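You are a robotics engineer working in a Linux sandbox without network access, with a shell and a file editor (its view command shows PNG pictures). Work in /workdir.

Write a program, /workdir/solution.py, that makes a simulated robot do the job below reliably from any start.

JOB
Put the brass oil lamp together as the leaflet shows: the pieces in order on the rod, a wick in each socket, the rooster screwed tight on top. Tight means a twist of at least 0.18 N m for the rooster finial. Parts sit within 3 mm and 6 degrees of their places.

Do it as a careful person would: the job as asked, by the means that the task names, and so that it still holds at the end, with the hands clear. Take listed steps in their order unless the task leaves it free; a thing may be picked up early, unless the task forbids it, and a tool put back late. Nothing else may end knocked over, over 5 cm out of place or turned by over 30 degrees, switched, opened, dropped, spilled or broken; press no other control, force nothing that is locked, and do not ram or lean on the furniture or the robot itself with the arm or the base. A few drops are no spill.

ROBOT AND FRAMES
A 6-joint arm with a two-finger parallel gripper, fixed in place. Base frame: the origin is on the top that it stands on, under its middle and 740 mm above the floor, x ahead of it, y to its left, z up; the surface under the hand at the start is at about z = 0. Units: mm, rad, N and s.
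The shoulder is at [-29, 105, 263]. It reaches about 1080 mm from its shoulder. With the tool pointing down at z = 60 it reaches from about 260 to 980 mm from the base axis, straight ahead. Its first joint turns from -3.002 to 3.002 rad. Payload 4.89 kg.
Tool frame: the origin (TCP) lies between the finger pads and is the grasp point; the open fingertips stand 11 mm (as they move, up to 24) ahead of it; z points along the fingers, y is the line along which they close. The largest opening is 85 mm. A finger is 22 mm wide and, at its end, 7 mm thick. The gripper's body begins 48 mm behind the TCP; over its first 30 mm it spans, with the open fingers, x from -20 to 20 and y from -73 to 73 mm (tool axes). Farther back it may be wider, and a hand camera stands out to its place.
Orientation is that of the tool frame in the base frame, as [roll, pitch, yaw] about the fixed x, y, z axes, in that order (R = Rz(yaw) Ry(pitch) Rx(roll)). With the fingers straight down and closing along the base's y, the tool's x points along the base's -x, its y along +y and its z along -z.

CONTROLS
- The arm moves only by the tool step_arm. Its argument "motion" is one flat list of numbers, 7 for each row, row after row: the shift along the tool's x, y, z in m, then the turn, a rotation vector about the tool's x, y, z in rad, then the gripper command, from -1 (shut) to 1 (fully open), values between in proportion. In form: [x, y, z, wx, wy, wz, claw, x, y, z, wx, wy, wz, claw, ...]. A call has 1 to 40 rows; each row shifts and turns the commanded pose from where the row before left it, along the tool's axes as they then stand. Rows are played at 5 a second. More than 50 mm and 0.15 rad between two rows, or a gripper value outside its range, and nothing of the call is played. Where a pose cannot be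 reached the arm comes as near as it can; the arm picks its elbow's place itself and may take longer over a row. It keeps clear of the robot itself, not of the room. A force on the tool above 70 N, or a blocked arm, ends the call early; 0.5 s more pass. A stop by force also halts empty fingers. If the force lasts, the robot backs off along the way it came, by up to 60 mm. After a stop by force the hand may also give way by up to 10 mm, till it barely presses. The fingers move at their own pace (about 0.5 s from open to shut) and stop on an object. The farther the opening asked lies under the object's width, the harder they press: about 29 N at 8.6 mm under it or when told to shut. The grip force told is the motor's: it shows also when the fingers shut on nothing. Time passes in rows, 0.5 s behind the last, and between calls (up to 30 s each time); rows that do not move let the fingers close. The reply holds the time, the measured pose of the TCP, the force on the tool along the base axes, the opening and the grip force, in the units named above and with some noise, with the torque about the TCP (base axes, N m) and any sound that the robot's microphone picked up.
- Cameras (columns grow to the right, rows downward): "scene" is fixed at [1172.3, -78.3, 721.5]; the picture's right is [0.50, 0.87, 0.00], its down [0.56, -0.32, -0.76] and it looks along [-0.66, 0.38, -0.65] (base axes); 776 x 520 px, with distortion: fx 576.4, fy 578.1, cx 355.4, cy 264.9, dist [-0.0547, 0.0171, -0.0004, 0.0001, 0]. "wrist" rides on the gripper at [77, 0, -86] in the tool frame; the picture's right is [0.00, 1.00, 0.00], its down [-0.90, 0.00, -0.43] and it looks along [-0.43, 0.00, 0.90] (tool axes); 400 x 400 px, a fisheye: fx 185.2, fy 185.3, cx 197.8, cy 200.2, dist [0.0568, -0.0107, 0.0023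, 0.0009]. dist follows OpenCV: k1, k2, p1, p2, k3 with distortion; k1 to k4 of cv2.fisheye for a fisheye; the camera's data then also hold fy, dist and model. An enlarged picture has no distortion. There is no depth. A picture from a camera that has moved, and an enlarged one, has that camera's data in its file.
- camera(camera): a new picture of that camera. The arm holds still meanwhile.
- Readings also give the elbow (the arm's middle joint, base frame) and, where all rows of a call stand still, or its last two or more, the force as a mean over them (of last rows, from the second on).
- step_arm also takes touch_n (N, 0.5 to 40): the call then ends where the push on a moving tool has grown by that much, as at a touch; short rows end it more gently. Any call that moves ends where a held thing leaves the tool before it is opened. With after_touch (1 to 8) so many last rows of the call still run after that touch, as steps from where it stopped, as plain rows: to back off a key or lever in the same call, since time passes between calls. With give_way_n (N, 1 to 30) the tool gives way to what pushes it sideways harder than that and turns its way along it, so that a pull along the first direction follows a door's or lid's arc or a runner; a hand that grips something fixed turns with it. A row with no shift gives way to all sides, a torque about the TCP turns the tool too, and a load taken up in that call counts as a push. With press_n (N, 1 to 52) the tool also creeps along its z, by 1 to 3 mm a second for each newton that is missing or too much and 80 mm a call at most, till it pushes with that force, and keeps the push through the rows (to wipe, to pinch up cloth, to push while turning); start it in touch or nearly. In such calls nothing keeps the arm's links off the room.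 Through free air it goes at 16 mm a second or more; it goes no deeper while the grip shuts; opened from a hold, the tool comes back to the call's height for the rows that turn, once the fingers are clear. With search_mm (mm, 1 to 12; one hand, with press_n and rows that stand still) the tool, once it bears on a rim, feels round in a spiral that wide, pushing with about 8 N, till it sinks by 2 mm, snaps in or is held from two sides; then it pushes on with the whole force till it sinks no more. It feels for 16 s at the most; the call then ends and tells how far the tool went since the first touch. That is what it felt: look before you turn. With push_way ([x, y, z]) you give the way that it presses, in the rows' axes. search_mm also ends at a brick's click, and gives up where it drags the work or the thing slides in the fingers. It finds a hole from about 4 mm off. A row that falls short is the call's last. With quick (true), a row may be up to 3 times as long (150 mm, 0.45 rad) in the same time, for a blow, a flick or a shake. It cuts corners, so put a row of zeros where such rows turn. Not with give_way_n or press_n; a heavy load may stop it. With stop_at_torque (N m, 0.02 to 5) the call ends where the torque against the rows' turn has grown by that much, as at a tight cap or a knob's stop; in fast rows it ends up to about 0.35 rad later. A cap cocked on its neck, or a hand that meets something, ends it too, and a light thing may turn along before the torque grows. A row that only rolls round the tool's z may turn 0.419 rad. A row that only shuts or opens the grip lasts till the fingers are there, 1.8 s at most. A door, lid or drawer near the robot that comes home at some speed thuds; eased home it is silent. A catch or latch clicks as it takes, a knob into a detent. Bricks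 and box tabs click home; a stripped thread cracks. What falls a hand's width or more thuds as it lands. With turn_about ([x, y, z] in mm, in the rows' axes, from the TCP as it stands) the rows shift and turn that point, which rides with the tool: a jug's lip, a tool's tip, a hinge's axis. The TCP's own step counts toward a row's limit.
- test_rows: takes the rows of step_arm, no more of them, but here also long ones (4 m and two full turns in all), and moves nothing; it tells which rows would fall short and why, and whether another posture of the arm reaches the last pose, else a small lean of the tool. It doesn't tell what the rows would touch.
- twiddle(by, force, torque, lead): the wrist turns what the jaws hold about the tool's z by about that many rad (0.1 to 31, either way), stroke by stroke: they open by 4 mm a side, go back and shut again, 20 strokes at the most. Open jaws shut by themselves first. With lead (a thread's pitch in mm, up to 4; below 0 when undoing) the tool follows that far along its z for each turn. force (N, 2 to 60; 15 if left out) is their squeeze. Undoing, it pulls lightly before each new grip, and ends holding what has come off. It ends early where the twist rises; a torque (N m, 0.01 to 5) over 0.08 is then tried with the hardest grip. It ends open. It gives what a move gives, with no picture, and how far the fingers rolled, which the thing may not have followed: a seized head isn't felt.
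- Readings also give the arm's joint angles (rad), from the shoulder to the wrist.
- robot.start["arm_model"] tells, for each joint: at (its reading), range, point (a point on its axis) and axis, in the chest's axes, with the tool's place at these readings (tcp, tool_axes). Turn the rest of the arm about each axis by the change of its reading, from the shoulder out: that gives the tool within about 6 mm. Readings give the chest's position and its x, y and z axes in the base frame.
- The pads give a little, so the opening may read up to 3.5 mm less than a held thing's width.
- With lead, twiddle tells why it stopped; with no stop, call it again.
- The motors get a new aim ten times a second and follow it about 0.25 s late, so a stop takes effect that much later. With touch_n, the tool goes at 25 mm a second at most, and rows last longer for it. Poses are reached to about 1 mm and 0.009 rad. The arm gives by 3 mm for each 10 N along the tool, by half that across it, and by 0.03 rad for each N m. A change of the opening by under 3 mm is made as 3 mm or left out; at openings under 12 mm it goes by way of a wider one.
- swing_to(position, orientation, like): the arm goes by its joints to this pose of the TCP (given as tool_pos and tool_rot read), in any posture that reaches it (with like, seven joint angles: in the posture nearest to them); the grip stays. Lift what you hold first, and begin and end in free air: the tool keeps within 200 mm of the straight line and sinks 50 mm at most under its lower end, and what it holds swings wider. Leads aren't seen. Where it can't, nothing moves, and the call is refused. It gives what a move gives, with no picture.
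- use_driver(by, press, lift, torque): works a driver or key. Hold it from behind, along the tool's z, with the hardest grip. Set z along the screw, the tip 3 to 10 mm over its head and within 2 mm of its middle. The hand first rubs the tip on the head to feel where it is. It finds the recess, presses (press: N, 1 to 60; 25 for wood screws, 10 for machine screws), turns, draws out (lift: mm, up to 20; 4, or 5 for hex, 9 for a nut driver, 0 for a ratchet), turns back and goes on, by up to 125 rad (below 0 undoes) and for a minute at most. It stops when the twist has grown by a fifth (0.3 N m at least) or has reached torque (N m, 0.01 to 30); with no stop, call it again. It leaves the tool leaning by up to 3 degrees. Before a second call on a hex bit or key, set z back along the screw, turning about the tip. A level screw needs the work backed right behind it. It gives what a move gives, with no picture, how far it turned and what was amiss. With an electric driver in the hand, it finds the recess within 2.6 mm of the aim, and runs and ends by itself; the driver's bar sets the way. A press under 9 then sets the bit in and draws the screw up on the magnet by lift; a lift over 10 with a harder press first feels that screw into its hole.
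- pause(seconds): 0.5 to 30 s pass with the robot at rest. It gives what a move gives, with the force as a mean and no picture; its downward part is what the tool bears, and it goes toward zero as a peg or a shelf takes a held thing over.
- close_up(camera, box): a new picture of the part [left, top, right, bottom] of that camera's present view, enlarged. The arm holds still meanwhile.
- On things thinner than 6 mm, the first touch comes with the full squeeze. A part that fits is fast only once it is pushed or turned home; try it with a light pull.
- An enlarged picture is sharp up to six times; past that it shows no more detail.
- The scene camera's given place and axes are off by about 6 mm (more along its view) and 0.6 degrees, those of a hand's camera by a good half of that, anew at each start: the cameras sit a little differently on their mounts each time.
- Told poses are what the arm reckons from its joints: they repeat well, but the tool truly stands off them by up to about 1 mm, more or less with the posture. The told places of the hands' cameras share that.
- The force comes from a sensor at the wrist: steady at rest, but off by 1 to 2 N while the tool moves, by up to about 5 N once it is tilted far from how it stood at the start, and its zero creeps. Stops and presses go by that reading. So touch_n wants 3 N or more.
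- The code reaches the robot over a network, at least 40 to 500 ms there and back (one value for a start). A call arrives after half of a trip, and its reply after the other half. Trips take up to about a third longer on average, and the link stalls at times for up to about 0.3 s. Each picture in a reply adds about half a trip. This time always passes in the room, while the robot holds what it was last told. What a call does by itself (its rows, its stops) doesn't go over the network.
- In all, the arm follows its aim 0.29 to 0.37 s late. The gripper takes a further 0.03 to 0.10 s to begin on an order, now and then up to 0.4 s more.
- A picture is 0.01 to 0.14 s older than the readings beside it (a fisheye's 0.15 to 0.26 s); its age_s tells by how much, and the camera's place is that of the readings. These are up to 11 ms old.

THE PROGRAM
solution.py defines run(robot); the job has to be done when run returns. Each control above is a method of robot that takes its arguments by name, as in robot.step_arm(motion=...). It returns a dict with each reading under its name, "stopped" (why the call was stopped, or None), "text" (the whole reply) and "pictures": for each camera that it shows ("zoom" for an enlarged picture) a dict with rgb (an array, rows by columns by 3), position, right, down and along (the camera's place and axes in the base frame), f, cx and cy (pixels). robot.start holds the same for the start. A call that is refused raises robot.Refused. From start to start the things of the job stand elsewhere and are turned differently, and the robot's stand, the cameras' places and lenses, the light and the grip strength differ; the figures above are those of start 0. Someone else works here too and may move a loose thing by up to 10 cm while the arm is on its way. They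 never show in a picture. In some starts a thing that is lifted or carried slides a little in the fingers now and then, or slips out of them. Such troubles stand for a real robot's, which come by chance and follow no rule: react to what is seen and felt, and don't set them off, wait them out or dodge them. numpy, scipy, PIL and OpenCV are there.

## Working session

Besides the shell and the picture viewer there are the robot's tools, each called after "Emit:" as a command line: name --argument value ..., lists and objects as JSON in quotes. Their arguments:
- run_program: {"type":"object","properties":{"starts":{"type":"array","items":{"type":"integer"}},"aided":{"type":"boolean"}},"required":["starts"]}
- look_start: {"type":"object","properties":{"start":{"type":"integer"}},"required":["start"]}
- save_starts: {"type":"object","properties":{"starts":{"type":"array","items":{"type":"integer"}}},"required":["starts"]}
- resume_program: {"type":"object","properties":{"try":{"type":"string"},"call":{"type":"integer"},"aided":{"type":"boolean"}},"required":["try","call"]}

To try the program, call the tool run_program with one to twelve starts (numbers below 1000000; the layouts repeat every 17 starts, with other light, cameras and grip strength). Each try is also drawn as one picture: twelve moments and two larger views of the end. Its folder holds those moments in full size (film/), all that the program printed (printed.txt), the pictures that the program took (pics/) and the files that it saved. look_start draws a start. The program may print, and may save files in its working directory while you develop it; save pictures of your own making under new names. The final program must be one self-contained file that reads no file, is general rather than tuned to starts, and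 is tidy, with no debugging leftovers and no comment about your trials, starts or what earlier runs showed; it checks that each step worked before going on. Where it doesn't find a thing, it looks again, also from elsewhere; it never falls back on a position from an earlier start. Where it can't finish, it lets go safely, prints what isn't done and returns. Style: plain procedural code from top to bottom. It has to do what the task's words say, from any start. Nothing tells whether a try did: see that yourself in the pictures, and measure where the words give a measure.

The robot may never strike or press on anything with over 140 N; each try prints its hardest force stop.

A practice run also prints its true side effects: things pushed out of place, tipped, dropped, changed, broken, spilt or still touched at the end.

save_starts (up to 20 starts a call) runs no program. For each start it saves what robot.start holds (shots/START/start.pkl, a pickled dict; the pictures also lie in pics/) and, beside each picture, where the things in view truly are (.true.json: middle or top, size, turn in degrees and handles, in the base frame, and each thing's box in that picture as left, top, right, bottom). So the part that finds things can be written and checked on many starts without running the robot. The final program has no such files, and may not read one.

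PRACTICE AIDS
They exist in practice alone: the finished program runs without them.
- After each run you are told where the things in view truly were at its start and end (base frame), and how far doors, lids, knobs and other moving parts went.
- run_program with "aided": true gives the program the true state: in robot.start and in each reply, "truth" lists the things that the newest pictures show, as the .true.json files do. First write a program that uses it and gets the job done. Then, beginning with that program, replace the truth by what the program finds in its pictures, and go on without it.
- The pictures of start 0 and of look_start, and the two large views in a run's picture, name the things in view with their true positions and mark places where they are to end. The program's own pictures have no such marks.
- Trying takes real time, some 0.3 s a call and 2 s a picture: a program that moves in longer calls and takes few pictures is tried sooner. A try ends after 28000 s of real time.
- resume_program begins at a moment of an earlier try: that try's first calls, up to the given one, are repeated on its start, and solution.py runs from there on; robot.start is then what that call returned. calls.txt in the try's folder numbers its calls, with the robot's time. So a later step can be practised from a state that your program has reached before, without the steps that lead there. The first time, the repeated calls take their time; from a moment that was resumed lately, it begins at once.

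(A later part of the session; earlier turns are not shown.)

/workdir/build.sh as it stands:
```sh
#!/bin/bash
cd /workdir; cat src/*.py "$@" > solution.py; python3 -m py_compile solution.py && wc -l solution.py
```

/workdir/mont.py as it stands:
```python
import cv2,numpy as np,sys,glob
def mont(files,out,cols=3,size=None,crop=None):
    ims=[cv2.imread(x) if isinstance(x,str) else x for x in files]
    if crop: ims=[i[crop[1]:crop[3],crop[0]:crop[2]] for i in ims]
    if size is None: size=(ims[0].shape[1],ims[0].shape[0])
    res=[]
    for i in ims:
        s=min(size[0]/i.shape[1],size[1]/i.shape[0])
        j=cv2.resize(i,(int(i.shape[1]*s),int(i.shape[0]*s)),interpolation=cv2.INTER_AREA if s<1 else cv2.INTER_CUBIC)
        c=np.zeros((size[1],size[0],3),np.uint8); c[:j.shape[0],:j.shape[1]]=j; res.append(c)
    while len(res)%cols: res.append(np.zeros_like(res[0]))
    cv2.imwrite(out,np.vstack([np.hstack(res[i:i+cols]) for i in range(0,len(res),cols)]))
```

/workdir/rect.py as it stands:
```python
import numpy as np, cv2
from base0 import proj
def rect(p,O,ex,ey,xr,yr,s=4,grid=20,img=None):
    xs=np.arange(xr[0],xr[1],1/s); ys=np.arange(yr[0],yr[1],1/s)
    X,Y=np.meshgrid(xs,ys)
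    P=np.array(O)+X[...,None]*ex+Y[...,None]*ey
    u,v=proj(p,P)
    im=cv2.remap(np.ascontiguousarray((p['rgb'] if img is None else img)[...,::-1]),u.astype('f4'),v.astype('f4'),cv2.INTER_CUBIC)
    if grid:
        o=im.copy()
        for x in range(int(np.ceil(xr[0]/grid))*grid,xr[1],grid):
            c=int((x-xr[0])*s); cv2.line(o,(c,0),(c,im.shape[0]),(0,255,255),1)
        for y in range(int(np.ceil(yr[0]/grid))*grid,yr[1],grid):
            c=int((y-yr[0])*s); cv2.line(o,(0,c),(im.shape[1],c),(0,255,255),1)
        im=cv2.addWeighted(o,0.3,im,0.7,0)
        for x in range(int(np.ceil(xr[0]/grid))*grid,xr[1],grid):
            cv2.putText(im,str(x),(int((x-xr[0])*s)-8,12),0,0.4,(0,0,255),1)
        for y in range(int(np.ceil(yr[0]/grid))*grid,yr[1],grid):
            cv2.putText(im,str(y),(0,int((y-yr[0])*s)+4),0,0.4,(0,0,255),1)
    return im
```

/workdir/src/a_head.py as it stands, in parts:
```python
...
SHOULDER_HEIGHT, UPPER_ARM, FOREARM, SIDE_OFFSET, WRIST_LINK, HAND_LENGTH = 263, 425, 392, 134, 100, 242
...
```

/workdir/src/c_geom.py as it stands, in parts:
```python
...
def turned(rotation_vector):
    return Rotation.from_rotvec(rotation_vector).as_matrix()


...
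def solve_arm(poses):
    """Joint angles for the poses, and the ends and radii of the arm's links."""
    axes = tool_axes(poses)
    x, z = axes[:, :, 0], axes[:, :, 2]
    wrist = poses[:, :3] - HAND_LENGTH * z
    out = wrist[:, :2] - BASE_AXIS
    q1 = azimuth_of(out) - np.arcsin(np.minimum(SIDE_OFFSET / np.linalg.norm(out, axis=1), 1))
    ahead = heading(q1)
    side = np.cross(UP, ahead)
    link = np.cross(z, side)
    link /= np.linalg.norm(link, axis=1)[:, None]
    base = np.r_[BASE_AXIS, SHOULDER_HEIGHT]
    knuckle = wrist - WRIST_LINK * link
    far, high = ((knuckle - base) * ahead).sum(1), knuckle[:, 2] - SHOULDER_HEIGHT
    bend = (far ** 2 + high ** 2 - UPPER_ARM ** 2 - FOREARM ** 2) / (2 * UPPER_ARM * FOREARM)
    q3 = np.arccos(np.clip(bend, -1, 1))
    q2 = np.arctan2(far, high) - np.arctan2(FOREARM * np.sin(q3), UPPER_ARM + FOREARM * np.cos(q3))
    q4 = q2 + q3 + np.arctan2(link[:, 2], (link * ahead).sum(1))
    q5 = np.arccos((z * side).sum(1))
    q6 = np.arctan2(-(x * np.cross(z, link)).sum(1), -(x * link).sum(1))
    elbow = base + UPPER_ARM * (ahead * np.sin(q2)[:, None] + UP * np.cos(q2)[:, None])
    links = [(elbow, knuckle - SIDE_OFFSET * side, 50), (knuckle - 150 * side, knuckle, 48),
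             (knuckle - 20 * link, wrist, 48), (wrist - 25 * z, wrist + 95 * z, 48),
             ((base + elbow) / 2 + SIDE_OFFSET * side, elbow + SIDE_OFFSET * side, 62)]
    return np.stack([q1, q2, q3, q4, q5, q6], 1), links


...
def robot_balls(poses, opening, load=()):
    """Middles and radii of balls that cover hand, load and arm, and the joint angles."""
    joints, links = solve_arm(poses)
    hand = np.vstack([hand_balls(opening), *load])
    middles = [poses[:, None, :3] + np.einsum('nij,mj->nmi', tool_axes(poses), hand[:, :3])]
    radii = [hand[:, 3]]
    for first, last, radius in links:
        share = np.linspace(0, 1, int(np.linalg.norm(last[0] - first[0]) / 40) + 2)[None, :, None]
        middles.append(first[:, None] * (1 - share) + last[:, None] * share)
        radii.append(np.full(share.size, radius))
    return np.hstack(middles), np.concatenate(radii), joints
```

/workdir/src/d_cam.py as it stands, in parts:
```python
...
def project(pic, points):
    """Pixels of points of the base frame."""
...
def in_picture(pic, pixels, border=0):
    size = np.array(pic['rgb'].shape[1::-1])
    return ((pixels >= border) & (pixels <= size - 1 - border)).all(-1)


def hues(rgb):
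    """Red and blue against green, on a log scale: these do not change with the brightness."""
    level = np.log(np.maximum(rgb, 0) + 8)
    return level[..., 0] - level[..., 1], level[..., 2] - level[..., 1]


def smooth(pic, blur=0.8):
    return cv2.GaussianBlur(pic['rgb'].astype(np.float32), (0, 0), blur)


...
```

View /workdir/v/a.png

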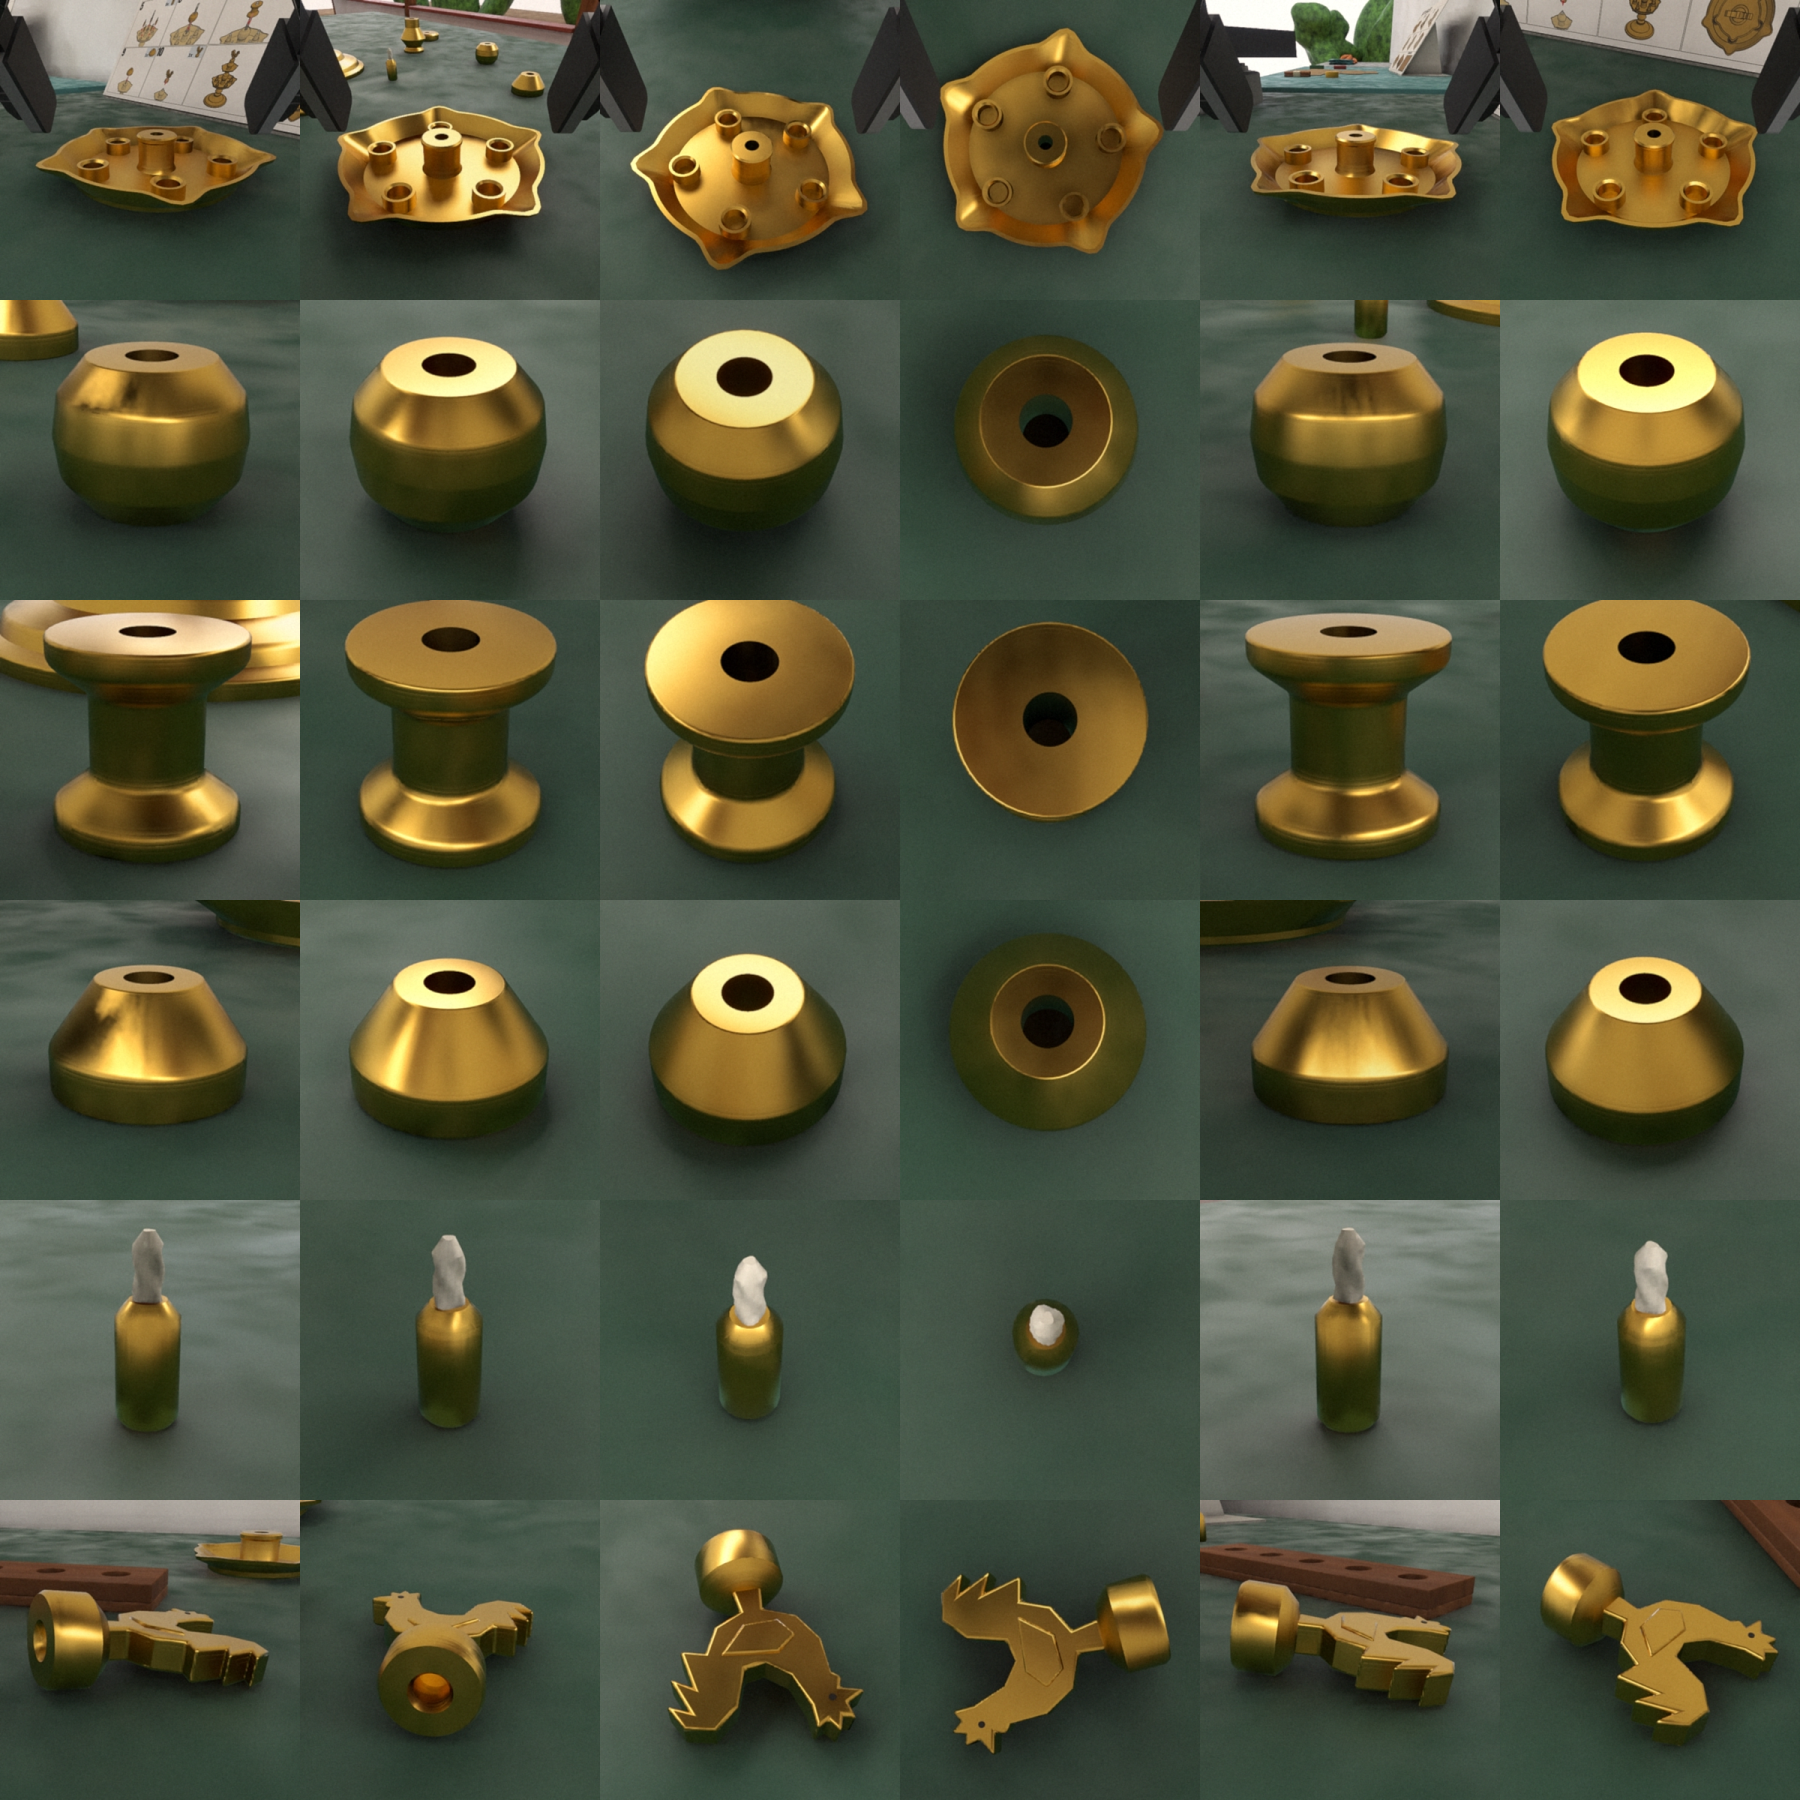

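```bash
cd /workdir; python3 - <<'EOF'
s=open('src/c_geom.py').read()
s=s.replace("""    links = [(elbow, knuckle - SIDE_OFFSET * side, 50), (knuckle - 150 * side, knuckle, 48),
             (knuckle - 20 * link, wrist, 48), (wrist - 25 * z, wrist + 95 * z, 48),
             ((base + elbow) / 2 + SIDE_OFFSET * side, elbow + SIDE_OFFSET * side, 62)]""",
"""    links = [(elbow, knuckle - SIDE_OFFSET * side, 50, 11), (knuckle - 150 * side, knuckle, 48, 5),
             (knuckle - 20 * link, wrist, 48, 4), (wrist - 20 * z, wrist + 95 * z, 46, 4),
             ((base + elbow) / 2 + SIDE_OFFSET * side, elbow + SIDE_OFFSET * side, 62, 5)]""")
s=s.replace("""    for first, last, radius in links:
        share = np.linspace(0, 1, int(np.linalg.norm(last[0] - first[0]) / 40) + 2)[None, :, None]
""","""    for first, last, radius, count in links:
        share = np.linspace(0, 1, count)[None, :, None]
""").replace("np.full(share.size, radius)","np.full(count, radius)").replace("and the ends and radii of the arm's links.","and each link's ends, radius and number of covering balls.")
open('src/c_geom.py','w').write(s)
EOF
cat > src/e_fit.py <<'EOF'
# ---------------------------------------------------------------- fitting shapes to pictures

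def placed(parts, place, axes):
    return [place + part @ axes.T for part in parts]


def silhouette(pic, parts):
    mask = np.zeros(pic['rgb'].shape[:2], np.uint8)
    for part in parts:
        pixels = np.clip(project(pic, part), -4000, 4000)
        cv2.fillConvexPoly(mask, cv2.convexHull(np.round(pixels * 16).astype(np.int32)), 1, shift=4)
    return mask


def sample(image, pixels):
    """The image's values at a table of pixels."""
    return cv2.remap(image, pixels.astype(np.float32), None, cv2.INTER_LINEAR, borderMode=cv2.BORDER_REPLICATE)


def outline(pic, parts, cover=None):
    """Points on the outline of the parts as the picture sees them, and its outward normals in pixels."""
    points, normals = [], []
    for part in parts:
        pixels = project(pic, part)
        first = cv2.convexHull(pixels.astype(np.float32), returnPoints=False)[:, 0]
        second = np.roll(first, -1)
        edges = pixels[second] - pixels[first]
        lengths = np.linalg.norm(edges, axis=1) + 1e-9
        ends = np.cumsum(lengths)
        spots = np.arange(ends[-1] % 3 / 2, ends[-1], max(3, ends[-1] / 400))
        k = np.searchsorted(ends, spots)
        rest = ((ends[k] - spots) / lengths[k])[:, None]
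        points.append(part[first[k]] * rest + part[second[k]] * (1 - rest))
        normals.append(edges[k, ::-1] * [1, -1] / lengths[k, None])
    points, normals = np.vstack(points), np.vstack(normals)
    pixels = project(pic, points)
    keep = in_picture(pic, pixels, 3) & (sample(silhouette(pic, parts), (pixels + 1.6 * normals)[None])[0] == 0)
    if cover is not None:
        keep &= sample(cover, pixels[None])[0] == 0
    return points[keep], normals[keep]


def find_edges(image, pixels, normals, reach, brass):
    """How far along each normal the best edge lies, and how clear it is, from 0 to 1."""
    steps = np.arange(-reach - 2, reach + 2.1, 0.5)
    along = normals[:, ::-1] * [1, -1]
    lines = pixels[:, None] + steps[None, :, None] * normals[:, None]
    colours = sum(sample(image, lines + side * along[:, None]) for side in (-1, 0, 1)) / 3
    change = np.linalg.norm(colours[:, 5:-3] - colours[:, 3:-5], axis=2)
    contrast = change / (change + 0.06 * colours[:, 4:-4].sum(2) + 3)
    score = contrast * np.exp(-0.4 * (steps[4:-4] / reach) ** 2)
    if brass:
        blue = hues(colours)[1]
        score *= 0.2 + 0.8 * np.clip((blue[:, 8:] - blue[:, :-8]) / 0.3, 0, 1)
    peak = (change[:, 1:-1] >= change[:, 2:]) & (change[:, 1:-1] >= change[:, :-2])
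    score = score[:, 1:-1] * peak
    rows, best = np.arange(len(pixels)), score.argmax(1)
    before, at, after = (change[rows, best + k] for k in range(3))
    between = 0.25 * (before - after) / np.minimum(before - 2 * at + after, -1e-6)
    return steps[5:-5][best] + np.clip(between, -0.25, 0.25), np.clip(score[rows, best] / 0.3, 0, 1)


def visible_edges(pic, kind, place, axes, cover):
    """The lines of a thing that the picture can show: points, normals, and whether brass ends there."""
    lines = [(*outline(pic, placed(kind.solid, place, axes), cover), kind.brass)]
    eye = axes.T @ (pic['position'] - place)
    for face in kind.faces:
        if eye[2] - face[0][0, 2] > 0.1 * np.linalg.norm(eye):
            lines.append((*outline(pic, placed(face, place, axes), cover), False))
    return [found for found in lines if len(found[0])]


def fit(pics, kind, place, axes, freedom, reaches=(8, 8, 4, 4, 2, 2), covers=None):
    """Move a shape onto the edges in the pictures.

    Each row of freedom is a shift and a turn in the base frame by which the thing may well be off.
    Gives the place, the axes, and the share of the lines that then lie on a clear edge.
    """
    images = [smooth(pic, 0.6) for pic in pics]
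    start_place, start_axes, amounts, share = place, axes, np.zeros(len(freedom)), 0.0
    for reach in reaches:
        slopes, offsets, weights = [], [], []
        for pic, image, cover in zip(pics, images, covers or [None] * len(pics)):
            for points, normals, brass in visible_edges(pic, kind, place, axes, cover):
                pixels = project(pic, points)
                offset, weight = find_edges(image, pixels, normals, reach, brass)
                moves = freedom[:, None, :3] + np.cross(freedom[:, None, 3:], points - place)
                slopes.append(((project(pic, points + 0.01 * moves) - pixels) * normals).sum(2).T / 0.01)
                offsets.append(offset)
                weights.append(weight)
        if not slopes:
            return place, axes, 0.0
        slope, offset, weight = np.vstack(slopes), np.concatenate(offsets), np.concatenate(weights)
        step = np.zeros(len(freedom))
        for scale in (reach, reach / 2, reach / 4, reach / 4):
            trust = 0.3 * weight / (1 + ((offset - slope @ step) / scale) ** 2) ** 2
            normal = slope.T @ (slope * trust[:, None]) + np.eye(len(freedom))
            step = np.linalg.solve(normal, slope.T @ (trust * offset) - amounts)
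        amounts += step
        change = amounts @ freedom
        place, axes = start_place + change[:3], turned(change[3:]) @ start_axes
        share = np.mean((np.abs(offset - slope @ step) < 1.0) & (weight > 0.25))
    return place, axes, share


def freedom_of(shifts=(), turns=()):
    return np.array([np.r_[shift, 0, 0, 0] for shift in shifts] + [np.r_[0, 0, 0, turn] for turn in turns])


EOF
./build.sh exp/gather.py; python3 /tmp/chk.py | tail -1
python3 - <<'EOF'
from rect import *; from mont import *
import pickle
V=pickle.load(open('runs/008_start16/views.pkl','rb'))
ims=[]
for i in (5,10,16,28,34,40,46,52):
    v=V[i]; p=v['pic']; c=np.array(v['truth']['centre']); h=c-p['position']; h[2]=0; h/=np.linalg.norm(h)
    z0=200 if i==5 else 0
    ims.append(rect(p,[c[0],c[1],z0],np.cross(h,[0,0,1]),np.array([0,0,-1.]),(-28,28),(-52,8),7.5,5))
mont(ims,'v/a.png',4)
EOF
```

```text
493 solution.py
first way: start gap [-87.66] gap to rod 28.974700664785985
```

View /workdir/v/a.png

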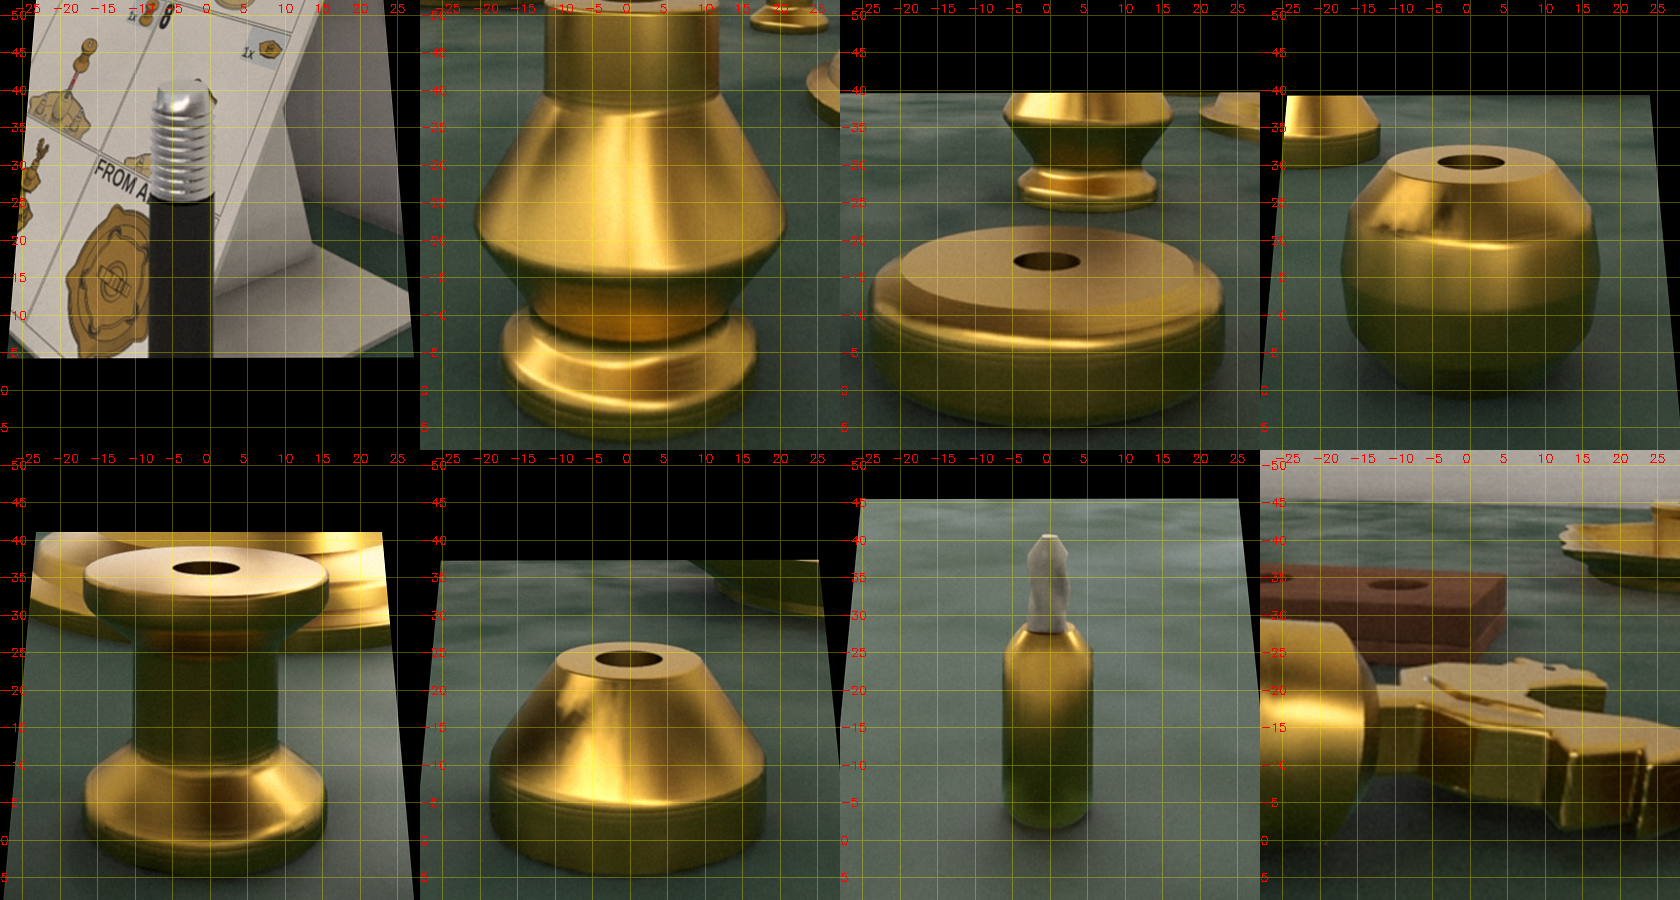

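```bash
cd /workdir; cat > calib.py <<'EOF'
import sys,pickle,numpy as np,cv2,glob
ns={}
exec(''.join(open(f).read() for f in sorted(glob.glob('/workdir/src/*.py'))),ns)
globals().update(ns)
from mont import mont
np.set_printoptions(precision=2,suppress=True,linewidth=170)
_pr=ns['project']; ns['project']=lambda pic,P:_pr(pic,P[...,:3])
def ring(r,z,m=(0,0),n=64):
    a=np.arange(n)*2*np.pi/n; return np.c_[m[0]+r*np.cos(a),m[1]+r*np.sin(a),np.full(n,z)]
def lathe(p): return [np.vstack([ring(*a),ring(*b)]) for a,b in zip(p,p[1:])]
def cam(v,off):
    p=dict(v['pic']); Rm=v['R']; D=Rm@turned(off[3:])@Rm.T
    p['position']=p['position']+Rm@off[:3]
    for k in ('right','down','along'): p[k]=D@p[k]
    return p
def draw(pic,lines,scale=1):
    im=cv2.resize(np.ascontiguousarray(pic['rgb'][...,::-1]),None,fx=scale,fy=scale,interpolation=cv2.INTER_CUBIC)
    for P in lines:
        for u,v in (project(pic,P[:,:3])+0.5)*scale-0.5:
            if 0<=u<im.shape[1]-1 and 0<=v<im.shape[0]-1: im[int(round(v)),int(round(u))]=(255,0,255)
    return im
def bundle(objs,off,fix_off=False,reaches=(40,30,20,12,8,8,4,4,2,2,2),view_sigma=0.4):
    """objs: dict(views, theta, sigma, make(theta)->(solid,faces) in base frame, brass)"""
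    nv=sum(len(o['views']) for o in objs); n=6+3*nv+sum(len(o['theta']) for o in objs)
    x=np.r_[off,np.zeros(3*nv),np.concatenate([o['theta'] for o in objs])].astype(float); x0=x.copy()
    sig=np.r_[[5,5,5,.01,.01,.01] if not fix_off else [1e-6]*6,[view_sigma]*(3*nv),np.concatenate([o['sigma'] for o in objs])]
    for reach in reaches:
        H=np.diag(1/sig**2); g=-(x-x0)/sig**2; iv=6; it=6+3*nv; ims=[]; res=[]
        for o in objs:
            m=len(o['theta']); th=x[it:it+m]; base=o['make'](th)
            pert=[o['make'](th+np.eye(m)[k]*1e-3) for k in range(m)]
            layers=[[np.hstack([base[l][j]]+[(p[l][j]-base[l][j])/1e-3 for p in pert]) for j in range(len(base[l]))] for l in range(len(base))]
            for v in o['views']:
                pic=cam(v,x[:6]); pic['position']=pic['position']+x[iv:iv+3]; img=smooth(pic,0.6); lines=[]; rr=[]
                for l,parts in enumerate(layers):
                    if l and o.get('flat',True) and pic['position'][2]-parts[0][0,2]<12: continue
                    P,N=ns['outline'](pic,parts,v.get('cover'))
                    if not len(P): continue
                    lines.append(P); px=project(pic,P[:,:3]); r,w=find_edges(img,px,N,reach if l==0 else min(reach,6),l==0 and o.get('brass',True))
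                    if l and reach>8: continue
                    d=lambda q:((q-px)*N).sum(1)/1e-3
                    J=np.zeros((len(P),n))
                    for k in range(m): J[:,it+k]=d(project(pic,P[:,:3]+1e-3*P[:,3+3*k:6+3*k]))
                    for k in range(3): J[:,iv+k]=d(project(pic,P[:,:3]-1e-3*np.eye(3)[k]))
                    for k in range(6):
                        e=1e-3 if k<3 else 1e-5
                        p2=cam(v,x[:6]+e*np.eye(6)[k]); p2['position']=p2['position']+x[iv:iv+3]; J[:,k]=d(project(p2,P[:,:3]))*1e-3/e
                    w=0.3*w/(1+(r/(reach/2))**2)**2; H+=J.T@(J*w[:,None]); g+=J.T@(w*r); rr.append(r)
                ims.append(draw(pic,lines)); iv+=3; res.append(np.mean(abs(np.concatenate(rr))<1))
            o['fit']=th; it+=m
        x+=np.linalg.solve(H,g)
    return x[:6],x[6:6+3*nv].reshape(-1,3),ims,np.array(res)
EOF
cat > cal1.py <<'EOF'
from calib import *
V=pickle.load(open('runs/008_start16/views.pkl','rb'))
PR={'tall baluster':[(16,0),(17,1),(17,3),(13,7),(14,10),(21,17),(21,19),(11.5,35),(11.5,48)],
'flat lamp collar':[(22,0),(23,1),(23,9.5),(19.5,13)],
'ball bead':[(11,0),(16,6),(17,13),(16,20),(11,26)],
'waisted baluster':[(16,0),(16,3),(9.5,9),(9.5,23),(16,29),(16,32)],
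'cone bead':[(18,0),(18,6),(9.5,20)],
'lamp wick':[(5,0),(6,1),(6,21),(3.5,25)]}
objs=[]
for k,p in PR.items():
    vs=[v for v in V if v['name']==k]; c=vs[0]['truth']['centre']
    def make(t,k=k):
        q=t[4:].reshape(-1,2); L=[lathe(q)]
        if 'wick' not in k: L+=[[ring(*q[-1])],[ring(t[3],q[-1,1])]]
        return [[P+t[:3] for P in l] for l in L]
    sg=np.r_[1,1,1,0.3,np.full(2*len(p),1.0)]; sg[5]=1e-6
    objs.append(dict(views=vs,theta=np.r_[c[:2],0,4.5,np.ravel(p)],sigma=sg,make=make,name=k))
off,dv,ims,res=bundle(objs,np.array([1,0,1.5,0,0,0.]),view_sigma=0.4)
print(off[:3],off[3:]*57.3); print(np.abs(dv).max(0),dv.std(0)); print(res)
for o in objs: print(o['name'],o['fit'][:3]-o['theta'][:3],o['fit'][3].round(2),o['fit'][4:].reshape(-1,2).round(2).tolist())
mont([i[::-1,::-1] for i in ims[0::6]+ims[1::6]],'v/a.png',4)
np.save('off16.npy',off)
EOF
python3 cal1.py
```

```text
[-2.63 -0.96  8.91] [ 0.14  0.6  -0.73]
[1.13 1.45 3.99] [0.43 0.47 1.14]
[0.67 0.87 0.89 0.59 0.65 0.88 0.64 0.7  0.67 0.46 0.68 0.64 0.62 0.63 0.75 0.6  0.54 0.74 0.55 0.73 0.84 0.83 0.61 0.83 0.61 0.64 0.77 0.86 0.64 0.8  0.82 0.81 0.83
 0.72 0.89 0.82]
tall baluster [-0.79  0.63  1.12] 4.49 [[16.35, 0.0], [15.95, 0.96], [15.83, 3.56], [12.51, 7.28], [14.05, 10.71], [19.51, 18.11], [19.49, 19.22], [11.07, 33.72], [10.85, 45.09]]
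flat lamp collar [-0.31 -0.14  0.39] 4.94 [[19.91, 0.0], [21.8, 1.96], [21.8, 6.38], [20.91, 10.28]]
ball bead [-0.49  0.39  0.05] 4.73 [[10.21, 0.0], [15.29, 5.81], [16.16, 12.17], [14.97, 19.13], [11.43, 23.56]]
waisted baluster [0.15 0.47 0.87] 4.47 [[15.43, 0.0], [14.86, 3.2], [9.17, 9.0], [9.18, 22.09], [15.14, 26.68], [15.15, 29.8]]
cone bead [-0.13  0.16  0.68] 4.58 [[17.3, 0.0], [17.25, 6.92], [9.62, 18.02]]
lamp wick [ 0.51 -0.34  0.23] 4.5 [[4.49, 0.0], [5.67, 1.41], [5.76, 19.86], [4.53, 21.34]]
```

View /workdir/v/a.png

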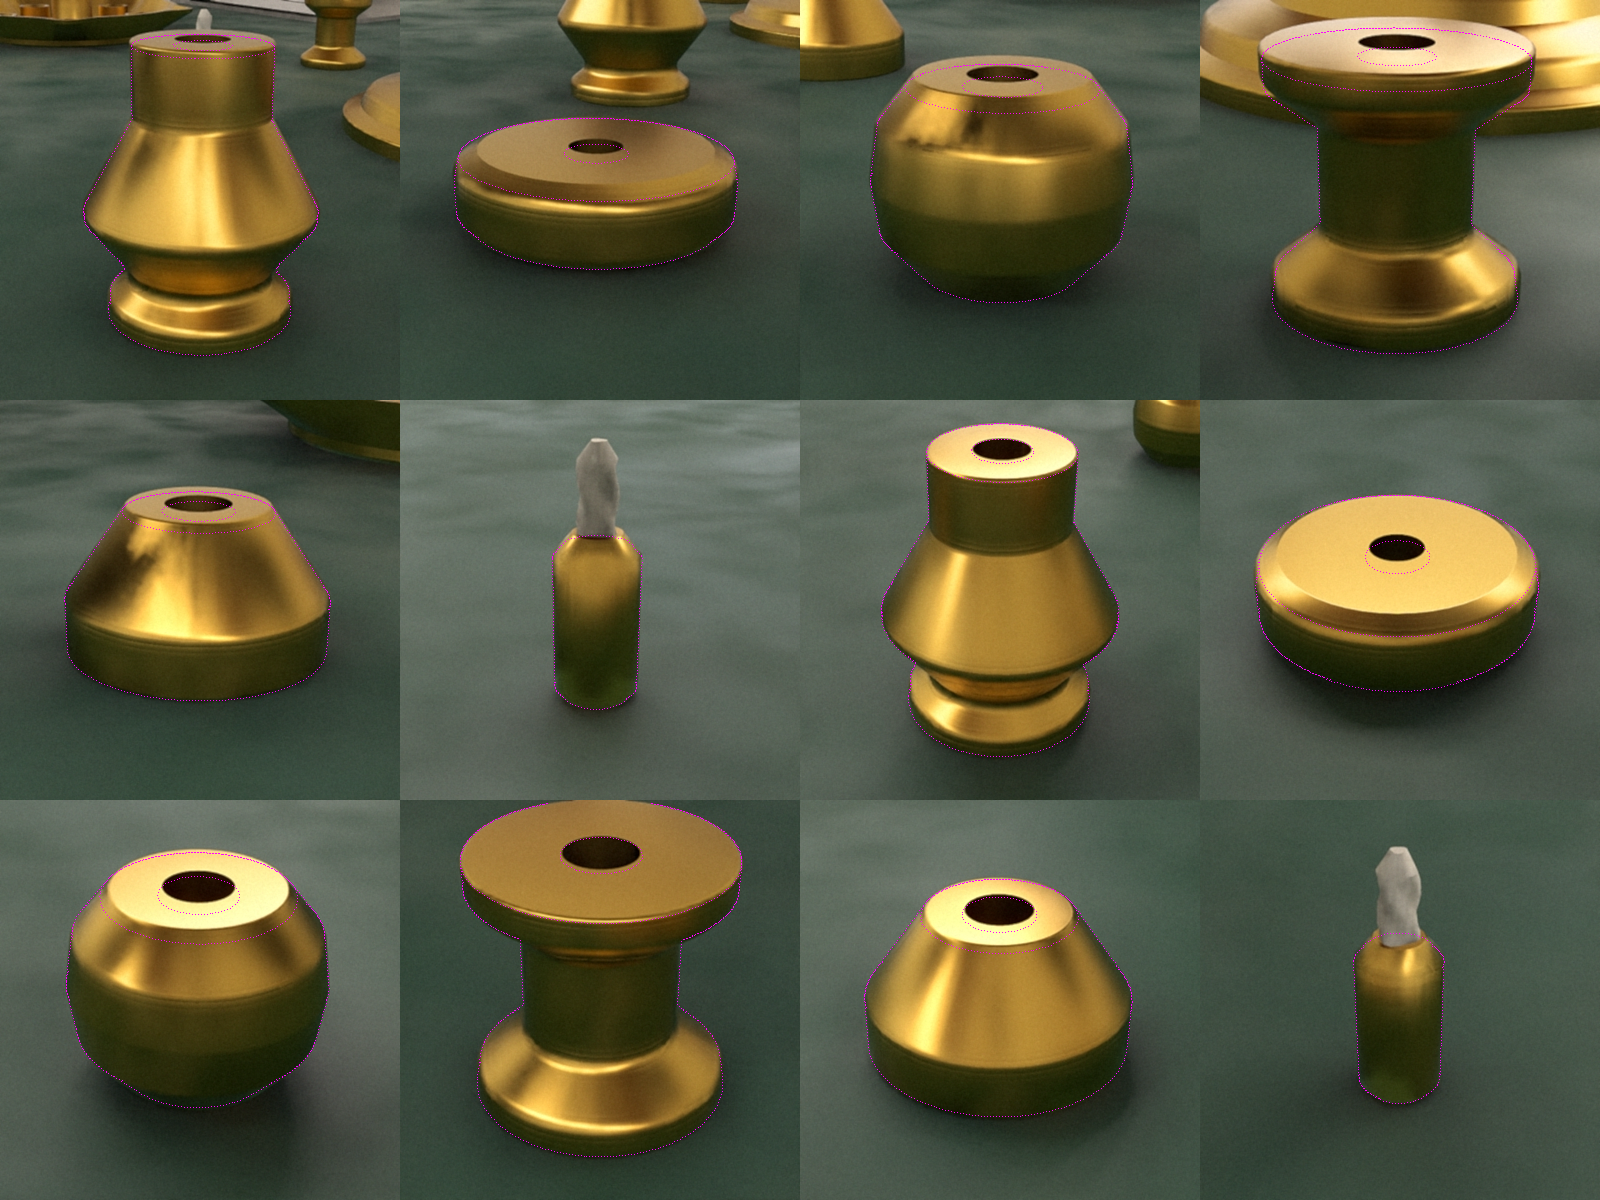

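```bash
cd /workdir && ls && wc -l src/*.py && cat build.sh
```

```text
__pycache__
base0.py
build.sh
cal1.py
calib.py
exp
kin.py
mont.py
off16.npy
pics
rect.py
runs
shots
solution.py
src
start0
v
   31 src/a_head.py
   98 src/c_geom.py
   75 src/d_cam.py
  109 src/e_fit.py
  134 src/f_move.py
  447 total
#!/bin/bash
cd /workdir; cat src/*.py "$@" > solution.py; python3 -m py_compile solution.py && wc -l solution.py
```

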